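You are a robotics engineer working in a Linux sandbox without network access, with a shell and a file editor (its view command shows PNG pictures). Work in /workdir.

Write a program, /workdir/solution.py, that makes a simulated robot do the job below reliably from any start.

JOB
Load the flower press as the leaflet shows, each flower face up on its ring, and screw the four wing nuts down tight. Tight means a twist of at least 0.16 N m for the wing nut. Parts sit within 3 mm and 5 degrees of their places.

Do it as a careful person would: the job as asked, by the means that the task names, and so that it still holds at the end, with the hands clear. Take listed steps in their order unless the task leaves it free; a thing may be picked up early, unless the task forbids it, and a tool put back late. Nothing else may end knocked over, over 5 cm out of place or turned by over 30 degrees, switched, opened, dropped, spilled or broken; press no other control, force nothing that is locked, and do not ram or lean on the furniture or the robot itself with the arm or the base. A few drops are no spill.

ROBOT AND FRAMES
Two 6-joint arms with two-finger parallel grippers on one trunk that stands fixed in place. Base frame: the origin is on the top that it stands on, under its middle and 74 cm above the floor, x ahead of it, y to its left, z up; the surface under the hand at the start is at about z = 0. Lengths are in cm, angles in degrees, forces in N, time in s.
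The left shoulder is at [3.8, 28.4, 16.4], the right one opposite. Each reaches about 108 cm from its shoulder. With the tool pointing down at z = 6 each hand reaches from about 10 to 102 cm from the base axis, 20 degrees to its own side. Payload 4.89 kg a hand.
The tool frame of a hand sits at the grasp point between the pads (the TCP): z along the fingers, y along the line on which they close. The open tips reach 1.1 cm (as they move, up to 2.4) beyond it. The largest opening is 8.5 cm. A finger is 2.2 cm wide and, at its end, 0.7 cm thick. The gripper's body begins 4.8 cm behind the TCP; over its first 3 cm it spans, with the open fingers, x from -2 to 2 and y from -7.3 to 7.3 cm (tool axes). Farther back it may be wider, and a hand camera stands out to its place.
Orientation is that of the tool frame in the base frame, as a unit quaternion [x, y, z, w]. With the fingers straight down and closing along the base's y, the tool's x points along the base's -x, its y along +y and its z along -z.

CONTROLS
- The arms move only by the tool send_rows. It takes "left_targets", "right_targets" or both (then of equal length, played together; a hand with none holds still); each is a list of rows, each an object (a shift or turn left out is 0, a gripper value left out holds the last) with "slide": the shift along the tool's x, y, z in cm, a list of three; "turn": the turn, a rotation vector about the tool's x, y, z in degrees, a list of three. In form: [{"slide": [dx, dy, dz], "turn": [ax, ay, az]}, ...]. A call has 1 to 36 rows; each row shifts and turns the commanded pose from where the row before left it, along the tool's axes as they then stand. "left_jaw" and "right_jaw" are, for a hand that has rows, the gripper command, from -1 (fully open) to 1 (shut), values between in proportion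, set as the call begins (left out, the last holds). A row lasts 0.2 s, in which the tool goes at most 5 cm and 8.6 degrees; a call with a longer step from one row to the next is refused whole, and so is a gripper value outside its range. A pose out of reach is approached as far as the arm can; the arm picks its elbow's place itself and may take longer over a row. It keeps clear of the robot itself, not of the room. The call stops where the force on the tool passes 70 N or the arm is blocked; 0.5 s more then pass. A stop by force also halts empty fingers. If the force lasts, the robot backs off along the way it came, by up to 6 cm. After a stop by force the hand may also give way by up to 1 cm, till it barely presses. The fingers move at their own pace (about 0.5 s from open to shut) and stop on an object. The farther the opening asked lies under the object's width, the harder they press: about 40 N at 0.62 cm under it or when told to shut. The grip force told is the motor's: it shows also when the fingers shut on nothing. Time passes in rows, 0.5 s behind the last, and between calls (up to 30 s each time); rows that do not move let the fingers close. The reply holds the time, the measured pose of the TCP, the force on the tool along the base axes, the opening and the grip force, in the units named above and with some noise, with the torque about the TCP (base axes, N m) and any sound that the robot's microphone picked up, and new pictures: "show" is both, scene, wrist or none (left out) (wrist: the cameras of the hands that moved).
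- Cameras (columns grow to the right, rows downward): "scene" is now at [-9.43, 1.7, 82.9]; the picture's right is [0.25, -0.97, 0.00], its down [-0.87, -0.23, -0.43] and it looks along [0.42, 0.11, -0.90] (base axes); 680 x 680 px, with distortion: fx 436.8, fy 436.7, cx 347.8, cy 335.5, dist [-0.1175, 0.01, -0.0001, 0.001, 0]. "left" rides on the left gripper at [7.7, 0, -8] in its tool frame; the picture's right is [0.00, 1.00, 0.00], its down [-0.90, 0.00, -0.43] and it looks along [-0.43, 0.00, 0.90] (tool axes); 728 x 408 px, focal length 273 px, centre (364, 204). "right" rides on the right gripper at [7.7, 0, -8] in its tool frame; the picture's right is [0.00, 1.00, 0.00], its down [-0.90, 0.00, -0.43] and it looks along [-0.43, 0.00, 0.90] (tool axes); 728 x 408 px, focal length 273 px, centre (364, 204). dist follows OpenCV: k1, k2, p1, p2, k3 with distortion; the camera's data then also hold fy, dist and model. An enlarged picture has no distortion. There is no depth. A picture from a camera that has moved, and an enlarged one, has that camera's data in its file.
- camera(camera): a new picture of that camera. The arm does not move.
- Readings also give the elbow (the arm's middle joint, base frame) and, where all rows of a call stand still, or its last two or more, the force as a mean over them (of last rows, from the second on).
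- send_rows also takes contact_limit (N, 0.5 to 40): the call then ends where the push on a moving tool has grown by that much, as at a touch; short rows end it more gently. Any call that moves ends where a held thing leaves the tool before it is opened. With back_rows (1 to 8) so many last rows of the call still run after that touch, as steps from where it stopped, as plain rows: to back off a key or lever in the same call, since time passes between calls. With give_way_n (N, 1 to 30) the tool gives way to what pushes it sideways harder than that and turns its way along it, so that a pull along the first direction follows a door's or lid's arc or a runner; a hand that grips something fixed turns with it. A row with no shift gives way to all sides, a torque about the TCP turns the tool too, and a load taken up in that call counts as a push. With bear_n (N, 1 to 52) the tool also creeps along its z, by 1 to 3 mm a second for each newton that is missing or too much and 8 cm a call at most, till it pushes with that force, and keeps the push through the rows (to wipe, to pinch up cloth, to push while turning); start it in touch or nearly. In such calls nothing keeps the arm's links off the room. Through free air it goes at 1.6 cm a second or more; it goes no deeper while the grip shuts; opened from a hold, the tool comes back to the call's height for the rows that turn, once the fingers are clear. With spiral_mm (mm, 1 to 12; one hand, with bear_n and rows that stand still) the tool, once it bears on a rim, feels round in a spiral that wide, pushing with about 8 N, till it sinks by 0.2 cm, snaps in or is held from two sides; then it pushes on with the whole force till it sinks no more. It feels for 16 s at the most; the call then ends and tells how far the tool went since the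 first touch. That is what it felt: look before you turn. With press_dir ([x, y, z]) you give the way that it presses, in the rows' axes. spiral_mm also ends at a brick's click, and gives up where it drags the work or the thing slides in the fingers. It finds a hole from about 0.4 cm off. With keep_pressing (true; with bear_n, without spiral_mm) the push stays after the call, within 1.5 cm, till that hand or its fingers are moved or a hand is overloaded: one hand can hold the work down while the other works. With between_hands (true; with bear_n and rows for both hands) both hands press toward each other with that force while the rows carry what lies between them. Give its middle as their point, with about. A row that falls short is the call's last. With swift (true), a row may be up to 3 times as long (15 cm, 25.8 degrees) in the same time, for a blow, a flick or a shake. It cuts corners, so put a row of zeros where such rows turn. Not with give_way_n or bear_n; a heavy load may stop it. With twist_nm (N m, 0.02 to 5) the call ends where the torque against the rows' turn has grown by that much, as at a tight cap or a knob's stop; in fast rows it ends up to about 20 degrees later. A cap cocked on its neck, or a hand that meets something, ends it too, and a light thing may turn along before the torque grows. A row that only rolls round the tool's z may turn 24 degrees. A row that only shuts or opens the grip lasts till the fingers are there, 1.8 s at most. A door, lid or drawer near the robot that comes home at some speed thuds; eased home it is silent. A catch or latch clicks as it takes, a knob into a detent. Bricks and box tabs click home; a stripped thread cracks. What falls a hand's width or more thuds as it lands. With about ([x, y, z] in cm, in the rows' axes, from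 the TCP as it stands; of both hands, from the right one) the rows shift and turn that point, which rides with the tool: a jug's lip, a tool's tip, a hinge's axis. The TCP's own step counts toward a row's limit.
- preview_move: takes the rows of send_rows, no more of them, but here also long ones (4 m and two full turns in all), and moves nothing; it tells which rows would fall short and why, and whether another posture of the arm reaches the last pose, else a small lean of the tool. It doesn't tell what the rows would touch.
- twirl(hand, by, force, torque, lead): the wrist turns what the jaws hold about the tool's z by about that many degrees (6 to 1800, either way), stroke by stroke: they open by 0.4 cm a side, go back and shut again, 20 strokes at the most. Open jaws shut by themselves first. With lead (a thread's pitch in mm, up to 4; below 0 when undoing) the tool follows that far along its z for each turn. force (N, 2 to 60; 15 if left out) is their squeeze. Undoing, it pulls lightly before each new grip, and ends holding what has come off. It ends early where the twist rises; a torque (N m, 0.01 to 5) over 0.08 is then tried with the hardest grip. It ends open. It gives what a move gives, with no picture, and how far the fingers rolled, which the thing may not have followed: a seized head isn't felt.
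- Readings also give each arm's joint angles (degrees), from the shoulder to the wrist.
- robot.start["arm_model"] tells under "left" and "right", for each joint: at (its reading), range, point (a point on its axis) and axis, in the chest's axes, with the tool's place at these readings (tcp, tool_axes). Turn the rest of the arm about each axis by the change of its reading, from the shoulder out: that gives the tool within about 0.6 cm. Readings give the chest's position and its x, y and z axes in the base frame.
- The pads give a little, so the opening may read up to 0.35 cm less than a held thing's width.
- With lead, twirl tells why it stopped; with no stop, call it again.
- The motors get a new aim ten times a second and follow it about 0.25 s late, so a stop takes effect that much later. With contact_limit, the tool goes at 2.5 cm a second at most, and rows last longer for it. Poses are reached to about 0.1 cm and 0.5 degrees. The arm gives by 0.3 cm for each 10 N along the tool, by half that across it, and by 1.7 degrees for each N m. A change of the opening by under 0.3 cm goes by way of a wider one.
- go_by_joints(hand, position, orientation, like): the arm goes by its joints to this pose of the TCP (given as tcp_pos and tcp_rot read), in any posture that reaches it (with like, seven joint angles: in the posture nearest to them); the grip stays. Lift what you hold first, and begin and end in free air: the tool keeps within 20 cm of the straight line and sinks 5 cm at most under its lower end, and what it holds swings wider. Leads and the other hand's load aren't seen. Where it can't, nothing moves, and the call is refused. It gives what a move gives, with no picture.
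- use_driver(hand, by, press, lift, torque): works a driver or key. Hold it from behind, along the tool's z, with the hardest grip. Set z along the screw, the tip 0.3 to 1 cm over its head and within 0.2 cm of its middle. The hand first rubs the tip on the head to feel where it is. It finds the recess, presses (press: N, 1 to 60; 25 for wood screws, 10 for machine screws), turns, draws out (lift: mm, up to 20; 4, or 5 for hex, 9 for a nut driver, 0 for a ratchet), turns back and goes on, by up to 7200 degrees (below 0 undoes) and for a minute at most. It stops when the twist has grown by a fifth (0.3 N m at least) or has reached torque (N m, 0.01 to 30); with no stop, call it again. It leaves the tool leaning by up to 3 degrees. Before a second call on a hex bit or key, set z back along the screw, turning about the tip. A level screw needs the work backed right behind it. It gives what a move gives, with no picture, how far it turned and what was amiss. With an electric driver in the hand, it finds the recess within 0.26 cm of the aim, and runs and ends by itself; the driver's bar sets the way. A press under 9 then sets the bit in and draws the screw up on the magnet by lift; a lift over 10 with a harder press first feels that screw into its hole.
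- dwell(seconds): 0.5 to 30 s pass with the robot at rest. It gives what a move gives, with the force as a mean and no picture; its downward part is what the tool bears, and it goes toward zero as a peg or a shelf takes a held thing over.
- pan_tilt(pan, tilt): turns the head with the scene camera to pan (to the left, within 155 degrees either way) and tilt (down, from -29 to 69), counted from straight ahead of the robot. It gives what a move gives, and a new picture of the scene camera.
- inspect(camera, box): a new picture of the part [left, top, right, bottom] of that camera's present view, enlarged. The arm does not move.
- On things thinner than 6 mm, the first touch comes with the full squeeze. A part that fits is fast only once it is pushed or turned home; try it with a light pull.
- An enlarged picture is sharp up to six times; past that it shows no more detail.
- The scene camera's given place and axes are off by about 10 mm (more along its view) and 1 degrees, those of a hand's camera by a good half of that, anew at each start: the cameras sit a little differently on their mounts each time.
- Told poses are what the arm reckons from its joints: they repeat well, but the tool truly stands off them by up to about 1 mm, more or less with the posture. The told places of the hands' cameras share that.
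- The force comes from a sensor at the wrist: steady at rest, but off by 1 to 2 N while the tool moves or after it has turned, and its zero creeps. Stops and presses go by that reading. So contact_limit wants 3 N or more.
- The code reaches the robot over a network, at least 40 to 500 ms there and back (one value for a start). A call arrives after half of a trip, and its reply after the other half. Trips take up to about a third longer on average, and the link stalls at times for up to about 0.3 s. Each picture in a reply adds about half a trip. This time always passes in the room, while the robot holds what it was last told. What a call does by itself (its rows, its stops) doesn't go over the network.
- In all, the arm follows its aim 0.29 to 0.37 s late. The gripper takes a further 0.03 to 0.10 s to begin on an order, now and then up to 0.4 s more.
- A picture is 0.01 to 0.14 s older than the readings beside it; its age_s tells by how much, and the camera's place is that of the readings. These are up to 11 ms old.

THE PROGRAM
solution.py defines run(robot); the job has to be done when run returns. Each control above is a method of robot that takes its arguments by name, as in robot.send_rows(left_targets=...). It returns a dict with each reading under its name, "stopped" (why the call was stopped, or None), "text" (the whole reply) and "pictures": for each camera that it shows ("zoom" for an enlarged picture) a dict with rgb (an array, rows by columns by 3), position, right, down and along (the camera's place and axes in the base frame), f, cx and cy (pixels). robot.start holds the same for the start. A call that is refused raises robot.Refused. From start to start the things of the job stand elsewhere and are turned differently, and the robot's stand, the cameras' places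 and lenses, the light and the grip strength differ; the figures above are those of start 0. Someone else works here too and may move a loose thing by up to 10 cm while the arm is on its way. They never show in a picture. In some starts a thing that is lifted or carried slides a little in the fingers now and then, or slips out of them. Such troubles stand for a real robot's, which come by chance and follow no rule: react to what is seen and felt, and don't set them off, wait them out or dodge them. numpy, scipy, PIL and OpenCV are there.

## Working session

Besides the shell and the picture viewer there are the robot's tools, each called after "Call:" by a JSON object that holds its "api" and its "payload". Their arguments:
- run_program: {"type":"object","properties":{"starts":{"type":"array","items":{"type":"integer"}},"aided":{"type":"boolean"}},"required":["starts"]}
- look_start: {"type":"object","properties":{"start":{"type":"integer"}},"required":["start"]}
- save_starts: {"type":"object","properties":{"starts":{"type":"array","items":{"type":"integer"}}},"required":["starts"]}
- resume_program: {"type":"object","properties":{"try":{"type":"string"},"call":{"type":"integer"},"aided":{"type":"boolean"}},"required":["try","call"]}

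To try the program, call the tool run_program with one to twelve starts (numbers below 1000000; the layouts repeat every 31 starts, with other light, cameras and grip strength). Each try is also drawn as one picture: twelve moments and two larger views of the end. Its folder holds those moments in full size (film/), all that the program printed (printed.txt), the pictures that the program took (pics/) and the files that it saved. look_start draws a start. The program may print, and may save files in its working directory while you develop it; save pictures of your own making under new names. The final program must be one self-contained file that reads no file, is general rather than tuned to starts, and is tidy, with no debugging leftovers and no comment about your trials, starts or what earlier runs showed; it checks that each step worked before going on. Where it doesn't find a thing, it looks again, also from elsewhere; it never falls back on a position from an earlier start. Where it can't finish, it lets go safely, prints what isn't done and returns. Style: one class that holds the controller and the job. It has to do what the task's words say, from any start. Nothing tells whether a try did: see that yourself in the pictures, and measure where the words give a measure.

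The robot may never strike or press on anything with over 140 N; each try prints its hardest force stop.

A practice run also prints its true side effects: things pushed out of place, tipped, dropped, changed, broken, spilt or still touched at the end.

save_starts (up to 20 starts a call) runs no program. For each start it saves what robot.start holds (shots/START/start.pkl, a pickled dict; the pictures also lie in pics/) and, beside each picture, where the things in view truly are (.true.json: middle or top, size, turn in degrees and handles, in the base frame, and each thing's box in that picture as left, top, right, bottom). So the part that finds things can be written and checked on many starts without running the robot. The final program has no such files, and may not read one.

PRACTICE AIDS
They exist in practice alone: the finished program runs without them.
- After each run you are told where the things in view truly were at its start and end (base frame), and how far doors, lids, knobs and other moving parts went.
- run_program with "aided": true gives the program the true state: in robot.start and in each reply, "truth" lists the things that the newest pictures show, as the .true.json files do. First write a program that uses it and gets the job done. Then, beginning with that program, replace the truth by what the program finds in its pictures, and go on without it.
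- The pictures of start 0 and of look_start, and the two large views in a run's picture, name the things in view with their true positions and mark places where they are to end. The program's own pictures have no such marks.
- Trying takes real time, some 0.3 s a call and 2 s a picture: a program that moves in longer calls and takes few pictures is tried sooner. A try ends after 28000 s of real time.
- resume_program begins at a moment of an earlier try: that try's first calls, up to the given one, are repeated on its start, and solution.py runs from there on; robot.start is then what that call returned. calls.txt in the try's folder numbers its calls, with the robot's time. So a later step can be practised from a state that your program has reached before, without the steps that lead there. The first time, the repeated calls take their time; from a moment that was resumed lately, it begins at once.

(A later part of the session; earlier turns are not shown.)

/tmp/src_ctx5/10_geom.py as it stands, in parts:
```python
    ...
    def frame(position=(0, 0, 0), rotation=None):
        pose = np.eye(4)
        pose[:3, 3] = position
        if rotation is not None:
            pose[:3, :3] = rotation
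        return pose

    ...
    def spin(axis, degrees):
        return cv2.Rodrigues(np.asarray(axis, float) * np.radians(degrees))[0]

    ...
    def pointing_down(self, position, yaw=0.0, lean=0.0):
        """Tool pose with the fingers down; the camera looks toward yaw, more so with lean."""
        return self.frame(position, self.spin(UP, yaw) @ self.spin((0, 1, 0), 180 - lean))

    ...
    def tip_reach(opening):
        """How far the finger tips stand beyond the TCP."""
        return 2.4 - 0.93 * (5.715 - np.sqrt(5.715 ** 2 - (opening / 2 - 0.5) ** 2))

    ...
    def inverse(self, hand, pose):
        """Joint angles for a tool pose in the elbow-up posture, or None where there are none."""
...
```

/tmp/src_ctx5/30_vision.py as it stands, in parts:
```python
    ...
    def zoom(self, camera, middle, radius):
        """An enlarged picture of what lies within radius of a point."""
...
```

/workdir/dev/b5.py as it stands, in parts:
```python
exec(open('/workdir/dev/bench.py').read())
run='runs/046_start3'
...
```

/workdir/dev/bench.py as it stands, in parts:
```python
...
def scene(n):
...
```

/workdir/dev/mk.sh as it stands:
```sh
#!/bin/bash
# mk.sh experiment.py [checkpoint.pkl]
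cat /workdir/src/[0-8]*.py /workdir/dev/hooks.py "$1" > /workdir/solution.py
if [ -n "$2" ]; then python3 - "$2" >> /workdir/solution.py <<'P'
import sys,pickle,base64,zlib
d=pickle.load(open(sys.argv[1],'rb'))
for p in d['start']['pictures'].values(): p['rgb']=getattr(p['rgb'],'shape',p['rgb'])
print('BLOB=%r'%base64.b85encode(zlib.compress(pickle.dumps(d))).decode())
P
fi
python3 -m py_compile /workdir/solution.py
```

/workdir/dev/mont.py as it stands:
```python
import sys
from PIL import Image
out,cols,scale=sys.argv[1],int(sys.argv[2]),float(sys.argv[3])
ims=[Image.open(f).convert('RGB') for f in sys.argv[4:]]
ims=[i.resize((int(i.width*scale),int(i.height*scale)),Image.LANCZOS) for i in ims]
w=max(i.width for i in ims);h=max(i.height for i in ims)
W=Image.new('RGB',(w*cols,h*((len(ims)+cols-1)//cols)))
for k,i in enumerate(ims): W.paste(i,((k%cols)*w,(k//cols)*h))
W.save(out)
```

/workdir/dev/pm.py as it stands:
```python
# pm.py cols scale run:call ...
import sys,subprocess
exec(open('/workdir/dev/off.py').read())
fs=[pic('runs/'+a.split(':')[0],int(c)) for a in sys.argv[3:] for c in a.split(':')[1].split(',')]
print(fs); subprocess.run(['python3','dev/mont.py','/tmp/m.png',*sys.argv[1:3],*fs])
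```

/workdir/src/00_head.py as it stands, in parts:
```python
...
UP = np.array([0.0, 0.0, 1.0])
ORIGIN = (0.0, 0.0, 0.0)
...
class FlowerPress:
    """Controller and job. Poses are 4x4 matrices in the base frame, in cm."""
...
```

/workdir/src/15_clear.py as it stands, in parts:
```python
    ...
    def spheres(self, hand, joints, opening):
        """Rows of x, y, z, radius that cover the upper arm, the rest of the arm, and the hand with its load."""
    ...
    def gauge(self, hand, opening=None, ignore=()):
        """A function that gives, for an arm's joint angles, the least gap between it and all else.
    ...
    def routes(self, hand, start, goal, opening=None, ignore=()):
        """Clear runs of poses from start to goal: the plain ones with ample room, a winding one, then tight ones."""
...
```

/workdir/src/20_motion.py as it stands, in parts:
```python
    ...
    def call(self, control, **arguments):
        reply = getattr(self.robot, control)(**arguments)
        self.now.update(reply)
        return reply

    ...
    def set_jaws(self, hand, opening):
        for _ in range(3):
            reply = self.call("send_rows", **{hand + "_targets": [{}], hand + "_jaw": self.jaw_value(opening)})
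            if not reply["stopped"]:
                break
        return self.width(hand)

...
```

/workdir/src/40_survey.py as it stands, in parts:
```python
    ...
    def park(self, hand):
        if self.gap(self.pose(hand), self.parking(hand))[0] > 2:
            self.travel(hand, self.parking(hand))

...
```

```bash
cd /workdir; for n in 5 13 11; do echo "== $n"; sed -n '/checkpoint s8/,/checkpoint s9/p' runs/049_start$n/log.txt | grep -v "brass\|sight\|stroke" | cut -c1-170; done; grep -h probe runs/049_start{4,7,8,11}/log.txt
```

```text
== 5
[639s #473] checkpoint s8
[641s #478] pick nut right [18.67  0.59  1.  ] nut 135.967 0 1.792 0
[647s #484] locate nut [18.87  0.46  0.92] miss 0.031
[656s #489] gripped right [18.8, 0.46, 3.8] F [-0.8, -0.2, 2.6] T [-0.02, -0.07, 0.0] w 3.67 10.9 
[658s #490] SETBACK the nut did not come along
[670s #502] pick nut right [19.    0.58  1.  ] nut 128.812 0 2.019 0
[676s #508] locate nut [18.87  0.43  0.94] miss 0.003
[683s #513] gripped right [18.87, 0.46, 4.01] F [0.7, 0.8, 0.8] T [-0.08, 0.01, -0.01] w 3.52 6.4 
[684s #514] SETBACK the nut did not come along
[696s #526] pick nut right [19.01  0.52  1.  ] nut 129.163 0 2.03 0
[702s #532] locate nut [18.91  0.46  1.01] miss 0.012
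[710s #537] gripped right [18.91, 0.47, 4.04] F [-0.3, -0.2, 1.5] T [0.08, -0.15, -0.02] w 3.52 6.6 
[711s #538] SETBACK the nut did not come along
[724s #550] pick nut right [19.06  0.5   1.  ] nut 130.203 0 2.002 0
[730s #556] locate nut [18.94  0.5   0.96] miss 0.002
[738s #561] gripped right [18.91, 0.56, 3.85] F [-1.0, 0.0, 3.8] T [0.01, -0.11, 0.02] w 3.64 11.8 
[739s #562] SETBACK the nut did not come along
[751s #574] pick nut right [19.21  0.6   1.  ] nut 133.802 0 1.851 0
[758s #580] locate nut [19.01  0.5   0.97] miss 0.008
[766s #585] gripped right [19.02, 0.54, 3.95] F [0.4, 0.1, 0.6] T [0.02, 0.03, 0.0] w 3.6 9.9 
[767s #586] SETBACK the nut did not come along
[779s #598] pick nut right [19.23  0.68  1.  ] nut 131.371 0 1.895 0
[785s #604] locate nut [19.07  0.52  1.  ] miss 0.019
[794s #609] gripped right [19.01, 0.52, 3.93] F [-0.8, 0.3, 3.5] T [-0.06, -0.05, 0.01] w 3.6 9.4 
== 13
[689s #470] checkpoint s8
[698s #477] pick nut left [ 37.78 -23.35   1.  ] nut -78.419 0 3.807 0
[704s #483] locate nut [ 37.75 -23.59   0.95] miss 0.02
[711s #487] gripped left [37.78, -23.62, 3.13] F [0.5, 0.3, 0.7] T [-0.05, 0.07, -0.02] w 3.83 25.8 
[713s #489] in hand nut 1.254 [-0.   -0.01  0.    0.    0.    0.  ]
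[717s #493] tip 0.86 [0. 0. 0.]
[720s #495] in hand nut 1.276 [-0.03  0.05  0.    0.   -0.   -0.  ]
[729s #501] threaded nut 0.673
[740s #510] pick nut right [ 50.13 -26.99   1.  ] nut 333.253 0 1.811 0
[747s #516] locate nut [ 50.1  -27.23   0.97] miss 0.013
[754s #520] gripped right [50.06, -27.2, 3.18] F [-0.1, -1.1, -0.5] T [0.15, 0.0, 0.02] w 3.28 0.1 
[756s #521] SETBACK the nut did not come along
[770s #533] pick nut right [ 44.67 -32.78   1.  ] nut 324.483 0 4.277 0
[779s #539] locate nut [ 44.55 -32.88   0.96] miss 0.019
[787s #543] gripped right [44.57, -32.89, 3.16] F [-1.3, -0.2, 0.3] T [0.04, -0.19, 0.0] w 3.83 25.3 
[788s #545] in hand nut 1.079 [-0.03 -0.01  0.   -0.   -0.    0.  ]
[794s #549] tip 0.842 [ 0.02 -0.01  0.  ]
[796s #551] in hand nut 1.002 [ 0.02  0.03  0.   -0.   -0.   -0.  ]
[806s #557] threaded nut 0.676
[811s #564] pick nut right [ 56.35 -24.02   1.  ] nut -69.508 -20 1.779 0
[822s #570] locate nut [ 56.39 -24.08   1.  ] miss 0.014
[830s #574] gripped right [56.63, -24.61, 3.45] F [0.2, 0.4, 0.2] T [-0.06, 0.04, 0.03] w 3.8 25.3 
[832s #575] SETBACK the nut did not come along
[851s #587] pick nut right [ 9.15 -4.99  1.  ] nut 364.882 -35 1.483 0
[859s #593] locate nut [ 8.87 -5.53  0.96] miss 0.005
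[867s #597] gripped right [9.57, -5.3, 3.4] F [-0.6, -0.2, 0.8] T [0.05, -0.14, -0.01] w 3.31 0.0 
[869s #598] SETBACK the nut did not come along
[882s #610] pick nut right [ 9.05 -6.01  1.  ] boss 8.501 -35 1.955 0
[890s #616] locate nut [ 8.84 -6.14  0.97] miss 0.004
[898s #620] gripped right [9.7, -5.92, 2.92] F [-0.6, 0.9, -0.5] T [-0.11, -0.03, 0.08] w 1.57 23.3 
[899s #622] in hand nut 0.924 [-0.01  0.01  0.    0.    0.    0.  ]
[903s #626] in hand nut 0.872 [ 0.02  0.   -0.    0.    0.    0.  ]
[910s #631] pick nut right [ 29.91 -11.74   3.52] nut 92.096 0 1.242 0
[918s #637] locate nut [ 29.93 -11.75   3.45] miss 0.014
[925s #641] gripped right [29.91, -11.76, 5.68] F [-0.2, 0.3, 0.8] T [-0.04, -0.05, -0.01] w 3.83 25.0 
[927s #643] in hand nut 1.101 [ 0.02 -0.01  0.   -0.    0.    0.  ]
[931s #647] tip 0.808 [ 0.02 -0.01  0.  ]
[933s #649] in hand nut 0.986 [-0.05  0.03  0.    0.    0.    0.  ]
[943s #655] threaded nut 0.683
[948s #662] pick nut right [ 53.07 -22.05   1.  ] boss 240.673 -20 1.373 0
[962s #666] SETBACK a nut is not where it was
[978s #678] pick nut right [ 54.09 -22.36   1.  ] boss 254.188 -20 1.162 0
[991s #682] SETBACK a nut is not where it was
[1008s #694] pick nut right [ 54.08 -22.7    1.  ] boss -121.475 -20 1.035 0
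[1021s #698] SETBACK a nut is not where it was
[1038s #710] pick nut right [ 54.12 -22.39   1.  ] boss 255.619 -20 1.193 0
[1050s #714] SETBACK a nut is not where it was
[1066s #726] pick nut right [ 54.05 -22.78   1.  ] boss -124.572 -20 1.033 0
[1080s #730] SETBACK a nut is not where it was
[1098s #742] pick nut right [ 54.09 -22.42   1.  ] boss 254.293 -20 1.198 0
== 11
[576s #474] checkpoint s8
[578s #479] pick nut right [ 42.94 -48.21   1.  ] nut 378.026 0 4.277 0
[584s #485] locate nut [ 43.1  -48.59   0.94] miss 0.0
[591s #489] gripped right [43.11, -48.59, 3.16] F [-0.3, -0.5, 0.2] T [0.08, -0.03, 0.0] w 3.84 18.3 
[592s #491] in hand nut 1.149 [-0.03  0.    0.    0.    0.    0.  ]
[596s #495] tip 0.84 [ 0.   -0.02  0.  ]
[598s #497] in hand nut 1.103 [ 0.06 -0.02  0.    0.    0.    0.  ]
[604s #500] threaded nut 0.68
[608s #507] pick nut right [ 54.34 -54.52   1.  ] nut 201.643 0 1.931 0
[624s #514] locate nut [ 54.38 -55.01   0.95] miss 0.007
[630s #518] gripped right [54.42, -55.01, 3.16] F [0.0, -0.2, -0.1] T [0.02, 0.01, 0.0] w 3.84 20.5 
[632s #520] in hand nut 1.154 [ 0.02 -0.    0.    0.   -0.    0.  ]
[639s #524] tip 0.875 [-0.02  0.    0.  ]
[641s #526] in hand nut 1.099 [-0.02 -0.05  0.    0.   -0.   -0.  ]
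[646s #529] threaded nut 0.687
[651s #536] preview right [ 21.4  -48.15   2.93] right hand would fall short: row 17 (row 17: the arm would meet the robot's body; short by 0.8 cm and 0.0 degrees; no cle
[651s #537] pick nut right [ 20.8  -48.34   1.  ] nut -35.309 -35 2.369 0
[659s #543] locate nut [ 20.61 -48.61   0.98] miss 0.032
[668s #549] gripped right [21.13, -49.29, 3.44] F [-0.5, 0.0, -0.2] T [0.03, -0.02, -0.03] w 3.31 0.0 
[669s #550] SETBACK the nut did not come along
[681s #562] preview right [ 21.13 -48.46   2.93] right hand would fall short: row 17 (row 17: the arm would meet the robot's body; short by 1.0 cm and 0.0 degrees; no cle
[681s #563] pick nut right [ 20.52 -48.61   1.  ] boss -10.924 -35 3.825 0
[688s #569] locate nut [ 20.37 -48.56   1.06] miss 0.004
[695s #574] gripped right [21.22, -48.85, 2.98] F [0.9, 0.6, 0.9] T [-0.06, 0.05, 0.04] w 1.44 15.6 
[697s #576] in hand nut 0.799 [ 0.11  0.    0.    0.   -0.    0.  ]
[699s #580] in hand nut 0.814 [-0.06 -0.03  0.   -0.    0.    0.  ]
[706s #585] pick nut right [ 30.48 -35.46   3.6 ] nut -69.29 0 1.324 0
[711s #591] locate nut [ 30.45 -35.5    3.45] miss 0.006
[717s #595] gripped right [30.47, -35.49, 5.71] F [0.0, 0.4, 0.2] T [-0.07, -0.01, -0.01] w 3.84 18.4 
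[719s #597] in hand nut 1.187 [ 0.04  0.02  0.    0.    0.   -0.  ]
[723s #601] tip 0.852 [-0.03  0.03  0.  ]
[725s #603] in hand nut 1.131 [-0.1  0.   0.  -0.  -0.   0. ]
[733s #609] threaded nut 0.635
[738s #616] pick nut right [ 17.22 -28.95   1.  ] nut 418.028 -20 0.934 0
[744s #622] locate nut [ 17.   -29.22   1.  ] miss 0.007
[750s #626] gripped right [17.23, -28.68, 3.56] F [0.2, 0.2, 1.6] T [0.02, -0.01, 0.0] w 3.76 13.2 
[751s #627] SETBACK the nut did not come along
[760s #639] pick nut right [ 16.96 -29.2    1.  ] nut 414.175 -20 0.894 0
[766s #645] locate nut [ 16.91 -29.26   0.93] miss 0.017
[774s #651] gripped right [17.31, -28.78, 3.37] F [0.2, -0.2, -0.6] T [0.01, 0.05, -0.02] w 3.84 16.0 
[776s #653] in hand nut 0.809 [-0.03 -0.   -0.    0.   -0.   -0.  ]
[778s #657] in hand nut 0.734 [-0.   -0.03  0.    0.    0.    0.  ]
[785s #662] pick nut right [ 30.44 -35.47   3.54] nut 388.271 0 1.262 0
[788s #668] locate nut [ 30.41 -35.49   3.45] miss 0.002
[795s #672] gripped right [30.43, -35.53, 5.66] F [0.3, 0.6, 0.3] T [-0.09, 0.04, -0.01] w 3.84 17.6 
[796s #674] in hand nut 1.152 [-0.03 -0.06  0.   -0.    0.    0.  ]
[800s #678] tip 0.896 [0.03 0.   0.  ]
[802s #680] in hand nut 1.103 [ 0.02  0.06  0.   -0.   -0.    0.  ]
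[809s #685] threaded nut 0.687
[815s #691] checkpoint s9
[943s #750] probe -68.0 0.31 -0.01
[1104s #863] probe -68.0 0.24 -0.01
[1256s #967] probe 52.2 0.77 -0.14
[1476s #1142] probe -64.4 0.3 -0.01
[931s #743] probe 28.1 0.31 0.09
[934s #746] probe 35.9 0.4 0.1
[1124s #876] probe 92.0 0.26 0.15
[1135s #885] probe -75.6 0.24 0.01
[1139s #888] probe -67.9 0.31 0.01
[1329s #1019] probe 99.8 0.29 0.16
[1340s #1028] probe -68.0 0.28 0.0
[1566s #1197] probe -71.7 0.25 0.02
[1569s #1200] probe -63.8 0.32 0.03
[863s #740] probe -59.8 0.3 0.02
[998s #832] probe -68.1 0.31 0.01
[1151s #947] probe -59.8 0.4 -0.01
[1361s #1125] probe -64.4 0.26 -0.02
[992s #822] probe 100.2 0.34 0.08
[1170s #951] probe 84.5 0.26 0.07
[1173s #954] probe 92.4 0.35 0.07
[1329s #1059] probe 91.8 0.25 0.07
[1332s #1062] probe 100.4 0.34 0.09
[1528s #1215] probe 92.1 0.26 0.08
[1539s #1224] probe -75.7 0.31 0.01
```

```bash
cd /workdir; sed -n '/checkpoint s11/,/checkpoint s12/p' runs/049_start4/log.txt | cut -c1-120; grep -n "^#96[0-8] " runs/049_start4/text.txt | cut -c1-330 | sed 's/right joints allow.*//' ; grep -h "locate nut .* [78]\.[0-9]* *\]" runs/049_start{4,7,8,11}/log.txt | awk '{print $7}' | tr '\n' ' '; echo; sed -n '/checkpoint s9/,/SETBACK/p' runs/049_start3/log.txt | cut -c1-120; grep -h "^\[.*('stack" runs/049_start1/log.txt | grep -o "('nut[^)]*)"; grep -il "crack\|thud" runs/049*/text.txt
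```

```text
[1105s #864] checkpoint s11
[1108s #868] sight nut 1.012 [36.7   6.81  7.9 ] -141.03
[1110s #871] sight nut 1.084 [36.79  6.89  7.9 ] 45.85
[1110s #871] locate nut [36.7   6.81  8.13] miss 0.033
[1117s #876] stroke 0.826 100.2 [36.7   6.81  9.78] 2.19 -0.08
[1125s #880] stroke 0.763 100.2 [36.66  6.81  9.75] 2.13 -0.18
[1133s #884] stroke 0.701 100.0 [36.68  6.81  9.77] 2.16 -0.16
[1142s #888] stroke 0.638 100.4 [36.67  6.82  9.81] 2.19 -0.17
[1150s #892] stroke 0.576 100.0 [36.67  6.83  9.79] 2.13 -0.18
[1158s #896] stroke 0.513 100.2 [36.68  6.82  9.79] 2.16 -0.18
[1166s #900] stroke 0.451 99.9 [36.68  6.82  9.77] 2.13 -0.17
[1175s #904] stroke 0.388 100.3 [36.66  6.83  9.77] 2.16 -0.16
[1183s #908] stroke 0.326 100.0 [36.7   6.82  9.77] 2.19 -0.17
[1191s #912] stroke 0.263 99.8 [36.66  6.83  9.78] 2.13 -0.17
[1200s #916] stroke 0.201 100.0 [36.69  6.82  9.77] 2.16 -0.18
[1229s #944] stroke 0.138 99.9 [36.7   6.81  9.78] 2.19 -0.16
[1256s #967] probe 52.2 0.77 -0.14
[1257s #968] checkpoint s12
960:#960 send_rows {'right_targets': 1} r=[36.71, 6.81, 9.78] j=[44.4, 19.2, 0.0, 106.0, 125.3, 90.1, 3.9] w=2.13 F=[1.9, -3.1, -2.6] 
961:#961 send_rows {'right_targets': 1} r=[36.71, 6.81, 9.78] j=[44.4, 19.2, 0.0, 105.9, 125.2, 90.1, 12.1] w=2.13 F=[0.9, -3.4, -3.1] 
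962:#962 send_rows {'right_targets': 1} r=[36.71, 6.81, 9.77] j=[44.4, 19.2, 0.0, 105.9, 125.2, 90.1, 20.0] w=2.16 F=[1.4, -3.6, -3.6] 
963:#963 send_rows {'right_targets': 1} r=[36.71, 6.81, 9.77] j=[44.4, 19.2, 0.0, 105.9, 125.2, 90.1, 27.7] w=2.24 F=[0.9, -4.2, -3.1] 
964:#964 send_rows {'right_targets': 1} r=[36.71, 6.81, 9.77] j=[44.4, 19.3, 0.0, 105.9, 125.2, 90.1, 35.8] w=2.27 F=[2.1, -4.1, -3.4] 
965:#965 send_rows {'right_targets': 1} r=[36.71, 6.78, 9.76] j=[44.4, 19.2, 0.0, 105.9, 125.3, 90.1, 43.7] w=2.32 F=[1.2, -3.5, -3.7] 
966:#966 send_rows {'right_targets': 1} r=[36.71, 6.78, 9.75] j=[44.4, 19.3, 0.0, 105.8, 125.0, 90.1, 50.7] w=2.65 F=[2.2, -4.8, -3.7] 
967:#967 send_rows {'right_targets': 1, 'right_jaw': -0.12941176470588234} r=[36.63, 6.79, 9.82] j=[44.5, 19.2, 0.0, 105.8, 124.9, 90.1, 52.2] w=4.75 F=[1.3, -4.6, -3.4] left_mean force: [0.58, 0.03, 0.06] | right_mean force: [1.41, -4.67, -4.2] | 
968:#968 send_rows {'right_targets': 2} r=[36.63, 6.79, 13.79] j=[44.4, 16.2, 0.0, 103.0, 119.2, 90.1, 52.2] w=4.75 F=[1.9, -4.9, -4.2] 
8.04] 8.05] 8.13] 8.08] 8.09] 8. 7.99] 8.05] 8.1 8.12] 8.06] 8.07] -10.82 -23.22 -23.24 -10.82 
[850s #613] checkpoint s9
[853s #617] sight nut 0.988 [36.67  9.22  7.9 ] -136.099
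[855s #620] sight nut 1.04 [36.68  9.16  7.9 ] 47.775
[855s #620] locate nut [36.67  9.22  8.01] miss 0.03
[904s #659] stroke 0.712 -176.6 [35.61  7.51  9.25] 4.99 -0.09
[940s #681] stroke 0.649 -133.7 [36.94  9.43  9.6 ] 2.07 -0.05
[958s #695] stroke 0.587 -30.9 [36.71  9.25  9.73] 2.07 -0.07
[964s #699] stroke 0.524 175.5 [36.79  9.35  9.75] 2.07 0.02
[971s #705] stroke 0.462 175.5 [36.72  9.26  9.85] 2.07 -0.01
[977s #710] stroke 0.399 175.5 [36.71  9.28  9.78] 2.07 0.0
[987s #717] stroke 0.337 175.1 [36.69  9.28  9.72] 2.07 -0.01
[993s #722] stroke 0.274 175.5 [36.74  9.36  9.83] 2.07 -0.01
[1000s #728] stroke 0.212 175.6 [36.63  9.24  9.8 ] 2.07 0.01
[1006s #733] stroke 0.149 175.3 [36.62  9.23  9.88] 2.07 0.01
[1011s #737] stroke 0.087 175.3 [36.7   9.24  9.87] 2.07 0.0
[1017s #742] stroke 0.024 175.6 [36.66  9.22  9.74] 2.07 0.01
[1023s #747] stroke -0.038 175.7 [36.66  9.22  9.83] 2.07 0.0
[1028s #751] stroke -0.101 175.4 [36.68  9.2   9.83] 2.07 0.02
[1035s #757] stroke -0.163 175.3 [36.63  9.19  9.88] 2.07 -0.01
[1039s #760] stroke -0.226 175.5 [36.68  9.28  9.86] 2.07 -0.02
[1044s #764] stroke -0.288 175.5 [36.71  9.27  9.85] 2.07 0.0
[1048s #768] stroke -0.351 175.3 [36.67  9.29  9.82] 2.07 0.02
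[1048s #768] SETBACK a nut turns without getting tight
('nut', 15, -37)
('nut', 26, -43)
('nut', 34, -16)
('nut', 12, -30)
('nut', 24, -5)
runs/049_start3/text.txt
```

```bash
cd /workdir; cat > dev/e20.py <<'E'
import re
def run(robot):
    s=FlowerPress(robot); s.debug=lambda *a:None
    out=open('probe.txt','w')
    for h in s.arms: s.park(h)
    def probe(hand,foot,az,lean,side,w):
        # tool tip (middle) goes to z=0.9 at decreasing radius
        u=s.spin(UP,az)[:,0]
        def pose(r,z):
            R=s.pointing_down(ORIGIN,az+side,lean)
            return s.frame(foot+u*r+UP*z-R[:3,2]*s.tip_reach(w),R[:3,:3])
        first=pose(22,4)
        route=next(s.routes(hand,s.pose(hand),first,w),None)
        if route is None: return 'noroute'
        turns=route[1:]
        while len(turns)>20: turns=turns[::-1][::2][::-1]
        rs=[18,16,15,14,13,12.5,12,11.5,11,10.5,10,9.5,9,8.5,8,7]
        rows=s.rows(s.pose(hand),turns+[pose(r,1.0) for r in rs],np.inf,np.inf)
        t=s.call('preview_move',**{hand+'_targets':rows})['text']
        m=re.search(r'short: row (\d+).*?\(row \d+: (.*?); short by ([\d.]+)',t)
        if not m: return t[:80]
        i=int(m[1])-1-len(turns)
        return f"{rs[i]+float(m[3]):.1f}{'' if 'body' in m[2] else m[2][:20]}" if i>=0 else 'way:'+m[2][-12:]
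    foot=s.arms['right'].points[0]*(1,1,0); print(foot,file=out)
    for w in (2.2,5,8.5):
        s.set_jaws('right',w)
        for az in (24,-20,70):
            for side in (0,40,-40):
                print(w,az,side,[probe('right',foot,az,lean,side,w) for lean in (-20,-35,-50,-65,-75)],file=out,flush=True)
    s.zoom('scene',foot+(5,0,3),14)
    s.call('pan_tilt',pan=-60,tilt=66)
    s.call('inspect',camera='scene',box=[200,150,480,430])
E
dev/mk.sh dev/e20.py
```

```text
(no output)
```

Call:
{"api": "run_program", "payload": {"starts": [1]}}

```text
start 1: the program ran to its end; ended at 45 s after 145 calls; force stops 0; side effects: none; picture: runs/050_start1/film.png
truly, at the start (base frame, cm): blotter pad middle [21.0, 21.7, 2.9], turned -108.0 degrees; blotter pad middle [27.1, 46.5, 2.9], turned -72.0 degrees; blotter pad middle [49.8, 29.8, 2.9], turned -77.0 degrees; daisy head middle [45.7, 9.1, 2.3], turned -86.0 degrees; daisy head middle [46.2, 2.0, 2.3], turned -86.0 degrees; daisy head middle [46.6, -5.2, 2.3], turned -86.0 degrees; daisy head middle [47.1, -12.4, 2.3], turned -86.0 degrees; gerbera head middle [47.5, -20.4, 2.3], turned -86.0 degrees; press top board middle [17.8, -13.2, 4.6], turned -108.0 degrees; washer middle [32.1, -34.3, 1.9], turned -100.0 degrees; washer middle [37.0, -35.2, 1.9], turned -100.0 degrees; washer middle [41.9, -36.0, 1.9], turned -100.0 degrees; washer middle [46.8, -36.8, 1.9], turned -100.0 degrees; wing nut middle [34.1, -16.5, 1.0], turned -32.0 degrees; leaflet middle [62.2, -2.2, 13.3], turned -89.0 degrees; peg board middle [46.6, -5.6, 1.0], turned -86.0 degrees
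truly, at the end (base frame, cm): blotter pad middle [21.0, 21.7, 2.9], turned -108.0 degrees; blotter pad middle [27.1, 46.5, 2.9], turned -72.0 degrees; blotter pad middle [49.8, 29.8, 2.9], turned -77.0 degrees; daisy head middle [45.7, 9.1, 2.3], turned -86.0 degrees; daisy head middle [46.2, 2.0, 2.3], turned -86.0 degrees; daisy head middle [46.6, -5.2, 2.3], turned -86.0 degrees; daisy head middle [47.1, -12.4, 2.3], turned -86.0 degrees; gerbera head middle [47.5, -20.4, 2.3], turned -86.0 degrees; press top board middle [17.8, -13.2, 4.6], turned -108.0 degrees; washer middle [32.1, -34.3, 1.9], turned -100.0 degrees; washer middle [37.0, -35.2, 1.9], turned -100.0 degrees; washer middle [41.9, -36.0, 1.9], turned -100.0 degrees; washer middle [46.8, -36.8, 1.9], turned -100.0 degrees; wing nut middle [34.1, -16.5, 1.0], turned -32.0 degrees; wing nut middle [25.5, -43.7, 1.0], turned 125.0 degrees; parts board middle [39.0, -38.3, 0.9], turned -100.0 degrees
```

```bash
cd /workdir; cat runs/050_start1/probe.txt | tr -d "'"; ls runs/050_start1/pics | tail -4; cp $(ls runs/050_start1/pics/*.png | tail -1) /tmp/m.png
```

```text
[  6. -42.   0.]
2.2 24 0 [14.0, 9.9, 8.8, 7.6, every row is in reach]
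2.2 24 40 [16.4, 11.0, 10.0, 9.3, 8.5]
2.2 24 -40 [18.9, 14.8, 10.0, 9.0, 8.4]
2.2 -20 0 [14.0, 10.0, 9.5, 8.4, every row is in reach]
2.2 -20 40 [16.5, 11.4, 10.5, 9.5, 8.4]
2.2 -20 -40 [18.9, 14.6, 9.5, 8.5, 8.0]
2.2 70 0 [14.0, 10.0, 9.4, 8.0, every row is in reach]
2.2 70 40 [16.4, 10.5, 9.5, 22.1, "way:robots body"]
2.2 70 -40 [18.9, 14.8, 10.5, 9.5, 8.5]
5 24 0 [14.0, 10.0, 8.9, 7.9, every row is in reach]
5 24 40 [16.8, 11.5, 11.0, 10.0, 8.9]
5 24 -40 [19.0, 14.9, 11.0, 10.0, 8.9]
5 -20 0 [14.0, 10.0, 9.0, 8.0, every row is in reach]
5 -20 40 [16.8, 12.0, 11.3, 10.0, 8.4]
5 -20 -40 [19.0, 14.8, 10.0, 9.3, 8.4]
5 70 0 [14.0, 10.0, 9.3, 8.0, every row is in reach]
5 70 40 [16.8, 11.0, 10.4, 22.1, "way:robots body"]
5 70 -40 [19.1, 15.0, 11.5, 10.0, 8.5]
8.5 24 0 [15.4, 10.4, 8.5, 7.6, every row is in reach]
8.5 24 40 [17.9, 12.5, 12.0, 10.9, 9.0]
8.5 24 -40 [19.4, 15.4, 11.9, 10.5, 9.0]
8.5 -20 0 [15.0, 10.4, 8.0, every row is in reach, every row is in reach]
8.5 -20 40 [17.9, 12.5, 11.5, 10.3, 7.7]
8.5 -20 -40 [19.4, 15.0, 11.4, 10.3, 8.9]
8.5 70 0 [15.0, 10.4, 8.5, 7.5, every row is in reach]
8.5 70 40 [17.9, 12.0, 11.5, 22.1, "way:robots body"]
8.5 70 -40 [19.5, 15.4, 11.9, 10.5, 8.4]
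151_scene.json
151_scene.png
152_zoom.json
152_zoom.png
```

View /tmp/m.png

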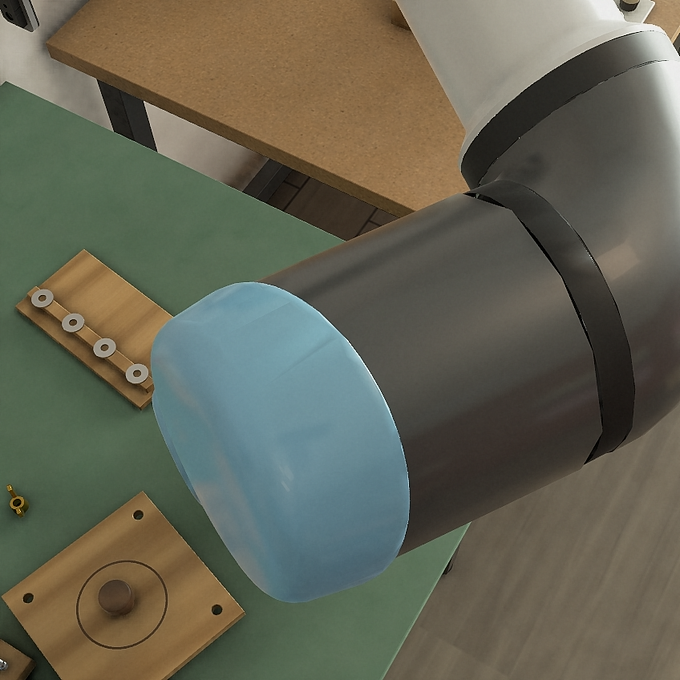

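```bash
cd /workdir; python3 dev/pm.py 2 0.9 049_start13:567,570,665,677 049_start11:619,622 >/dev/null; sed -n '/#662\]/,/#666\]/p' runs/049_start13/log.txt | cut -c1-150
```

```text
[948s #662] pick nut right [ 53.07 -22.05   1.  ] boss 240.673 -20 1.373 0
[962s #666] sight nut 0.259 [ 54.36 -22.06   1.  ] 50.2
```

View /tmp/m.png

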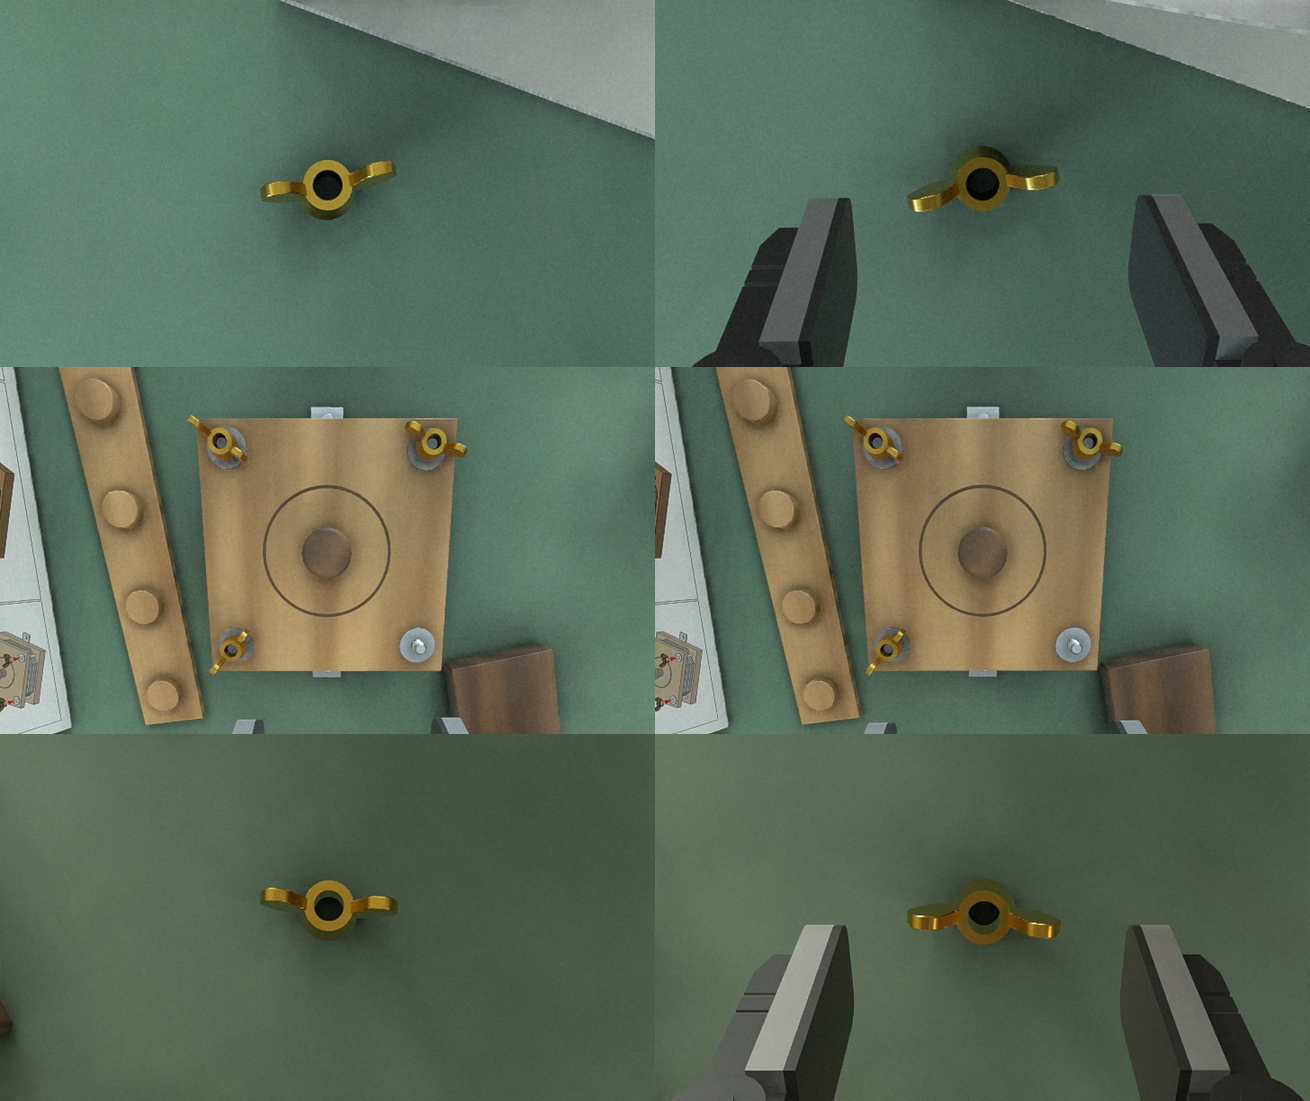

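```bash
cd /workdir; python3 dev/pm.py 2 0.9 049_start13:666,682 >/dev/null
```

```text
(no output)
```

View /tmp/m.png

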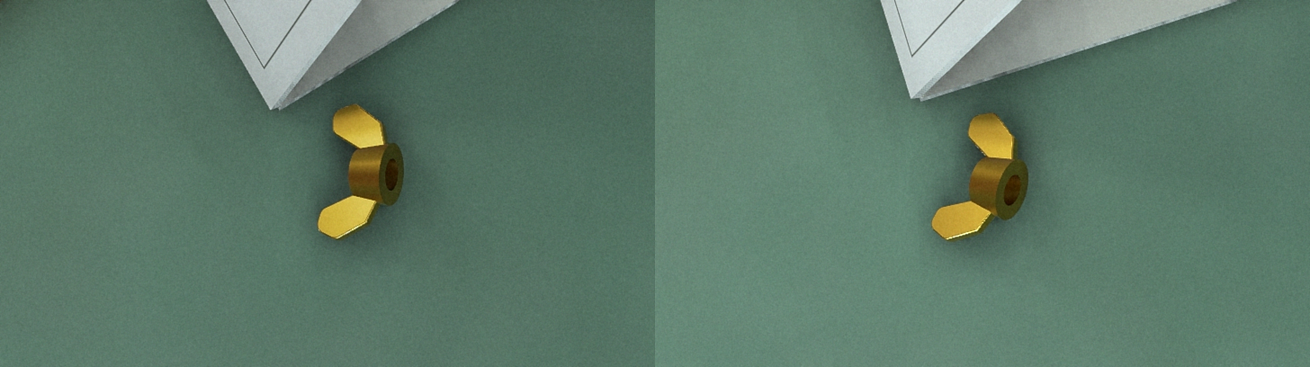

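```bash
cd /workdir; cat > dev/b7.py <<'E'
exec(open('/workdir/dev/bench.py').read())
import re,ast
s=scene(1); s.things=[]; foot=s.arms['right'].points[0]*(1,1,0)
room=None
for l in open('runs/050_start1/probe.txt').read().splitlines()[1:]:
    w,az,side=map(float,l.split()[:3]); got=ast.literal_eval(l[l.index('['):])
    if w==8.5 or az==70: continue
    room=s.gauge('right',w,('table',)); out=[]
    for lean,g in zip((-20,-35,-50,-65,-75),got):
        try: r=float(g)
        except: out.append('   -   '); continue
        R=s.pointing_down(ORIGIN,az+side,lean); pose=s.frame(foot+s.spin(UP,az)[:,0]*r+UP-R[:3,2]*s.tip_reach(w),R[:3,:3])
        j=s.inverse('right',pose); upper,arm,tool=s.spheres('right',j,w)
        feet=np.array([(*a.points[0][:2], z, 6.5) for a in s.arms.values() for z in range(1, 18, 4)])
        d=lambda A,B:(np.linalg.norm(A[:,None,:3]-B[None,:,:3],axis=2)-A[:,None,3]-B[None,:,3]).min(axis=1)
        f,u=d(tool,feet),d(tool,upper)
        out.append(f"{room(j):4.1f}(f{f.argmin()}:{f.min():.1f} u{u.argmin()}:{u.min():.1f})")
    print(w,az,side,*out)
E
python3 dev/b7.py
```

```text
2.2 24.0 0.0 -1.7(f1:1.6 u1:0.1) -2.1(f1:1.0 u1:-0.3)  0.4(f5:2.2 u1:2.2) -0.6(f5:1.2 u1:4.6)    -   
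2.2 24.0 40.0  2.4(f1:5.0 u1:5.0)  0.3(f1:2.1 u1:2.1)  0.6(f8:2.4 u1:3.9)  0.0(f8:1.8 u1:6.2) -0.7(f8:1.1 u1:7.5)
2.2 24.0 -40.0 -0.1(f1:7.5 u1:1.7) -0.7(f1:5.9 u1:1.1) -1.3(f5:2.4 u1:0.5) -0.3(f5:1.5 u1:3.4) -0.8(f5:1.0 u1:5.2)
2.2 -20.0 0.0 -1.7(f1:1.6 u1:0.1) -2.0(f1:1.1 u1:-0.2)  1.1(f5:2.9 u1:2.9)  0.2(f5:2.0 u1:5.3)    -   
2.2 -20.0 40.0  2.5(f1:5.1 u1:5.1)  0.7(f1:2.5 u1:2.5)  1.1(f8:2.9 u1:4.4)  0.2(f8:2.0 u1:6.4) -0.8(f8:1.0 u1:7.4)
2.2 -20.0 -40.0 -0.1(f1:7.5 u1:1.7) -0.9(f1:5.7 u1:0.9) -1.7(f5:1.9 u1:0.1) -0.8(f5:1.0 u1:3.0) -1.2(f5:0.6 u1:4.9)
5.0 24.0 0.0 -1.8(f1:1.5 u1:0.0) -2.1(f1:0.9 u1:-0.3)  0.3(f5:2.6 u1:2.1)  0.0(f5:1.8 u1:4.6)    -   
5.0 24.0 40.0  2.5(f1:5.3 u1:5.4)  0.7(f1:2.5 u1:2.5)  0.9(f8:2.7 u1:4.7)  0.1(f8:1.9 u1:6.7) -0.9(f8:0.9 u1:7.6)
5.0 24.0 -40.0 -0.0(f1:7.5 u1:1.8) -0.8(f1:5.8 u1:1.0) -0.7(f5:2.7 u1:1.1)  0.1(f5:1.9 u1:3.9) -0.9(f5:0.9 u1:5.3)
5.0 -20.0 0.0 -1.8(f1:1.5 u1:0.0) -2.1(f1:0.9 u1:-0.3)  0.4(f5:2.7 u1:2.2)  0.1(f5:1.9 u1:4.7)    -   
5.0 -20.0 40.0  2.5(f1:5.3 u1:5.4)  1.2(f1:3.0 u1:3.0)  1.2(f8:3.0 u1:5.0)  0.1(f8:1.9 u1:6.7) -1.4(f8:0.4 u1:7.2)
5.0 -20.0 -40.0 -0.0(f1:7.5 u1:1.8) -0.9(f1:5.7 u1:0.9) -1.5(f5:1.7 u1:0.3) -0.6(f5:1.2 u1:3.4) -1.4(f5:0.4 u1:4.9)
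```

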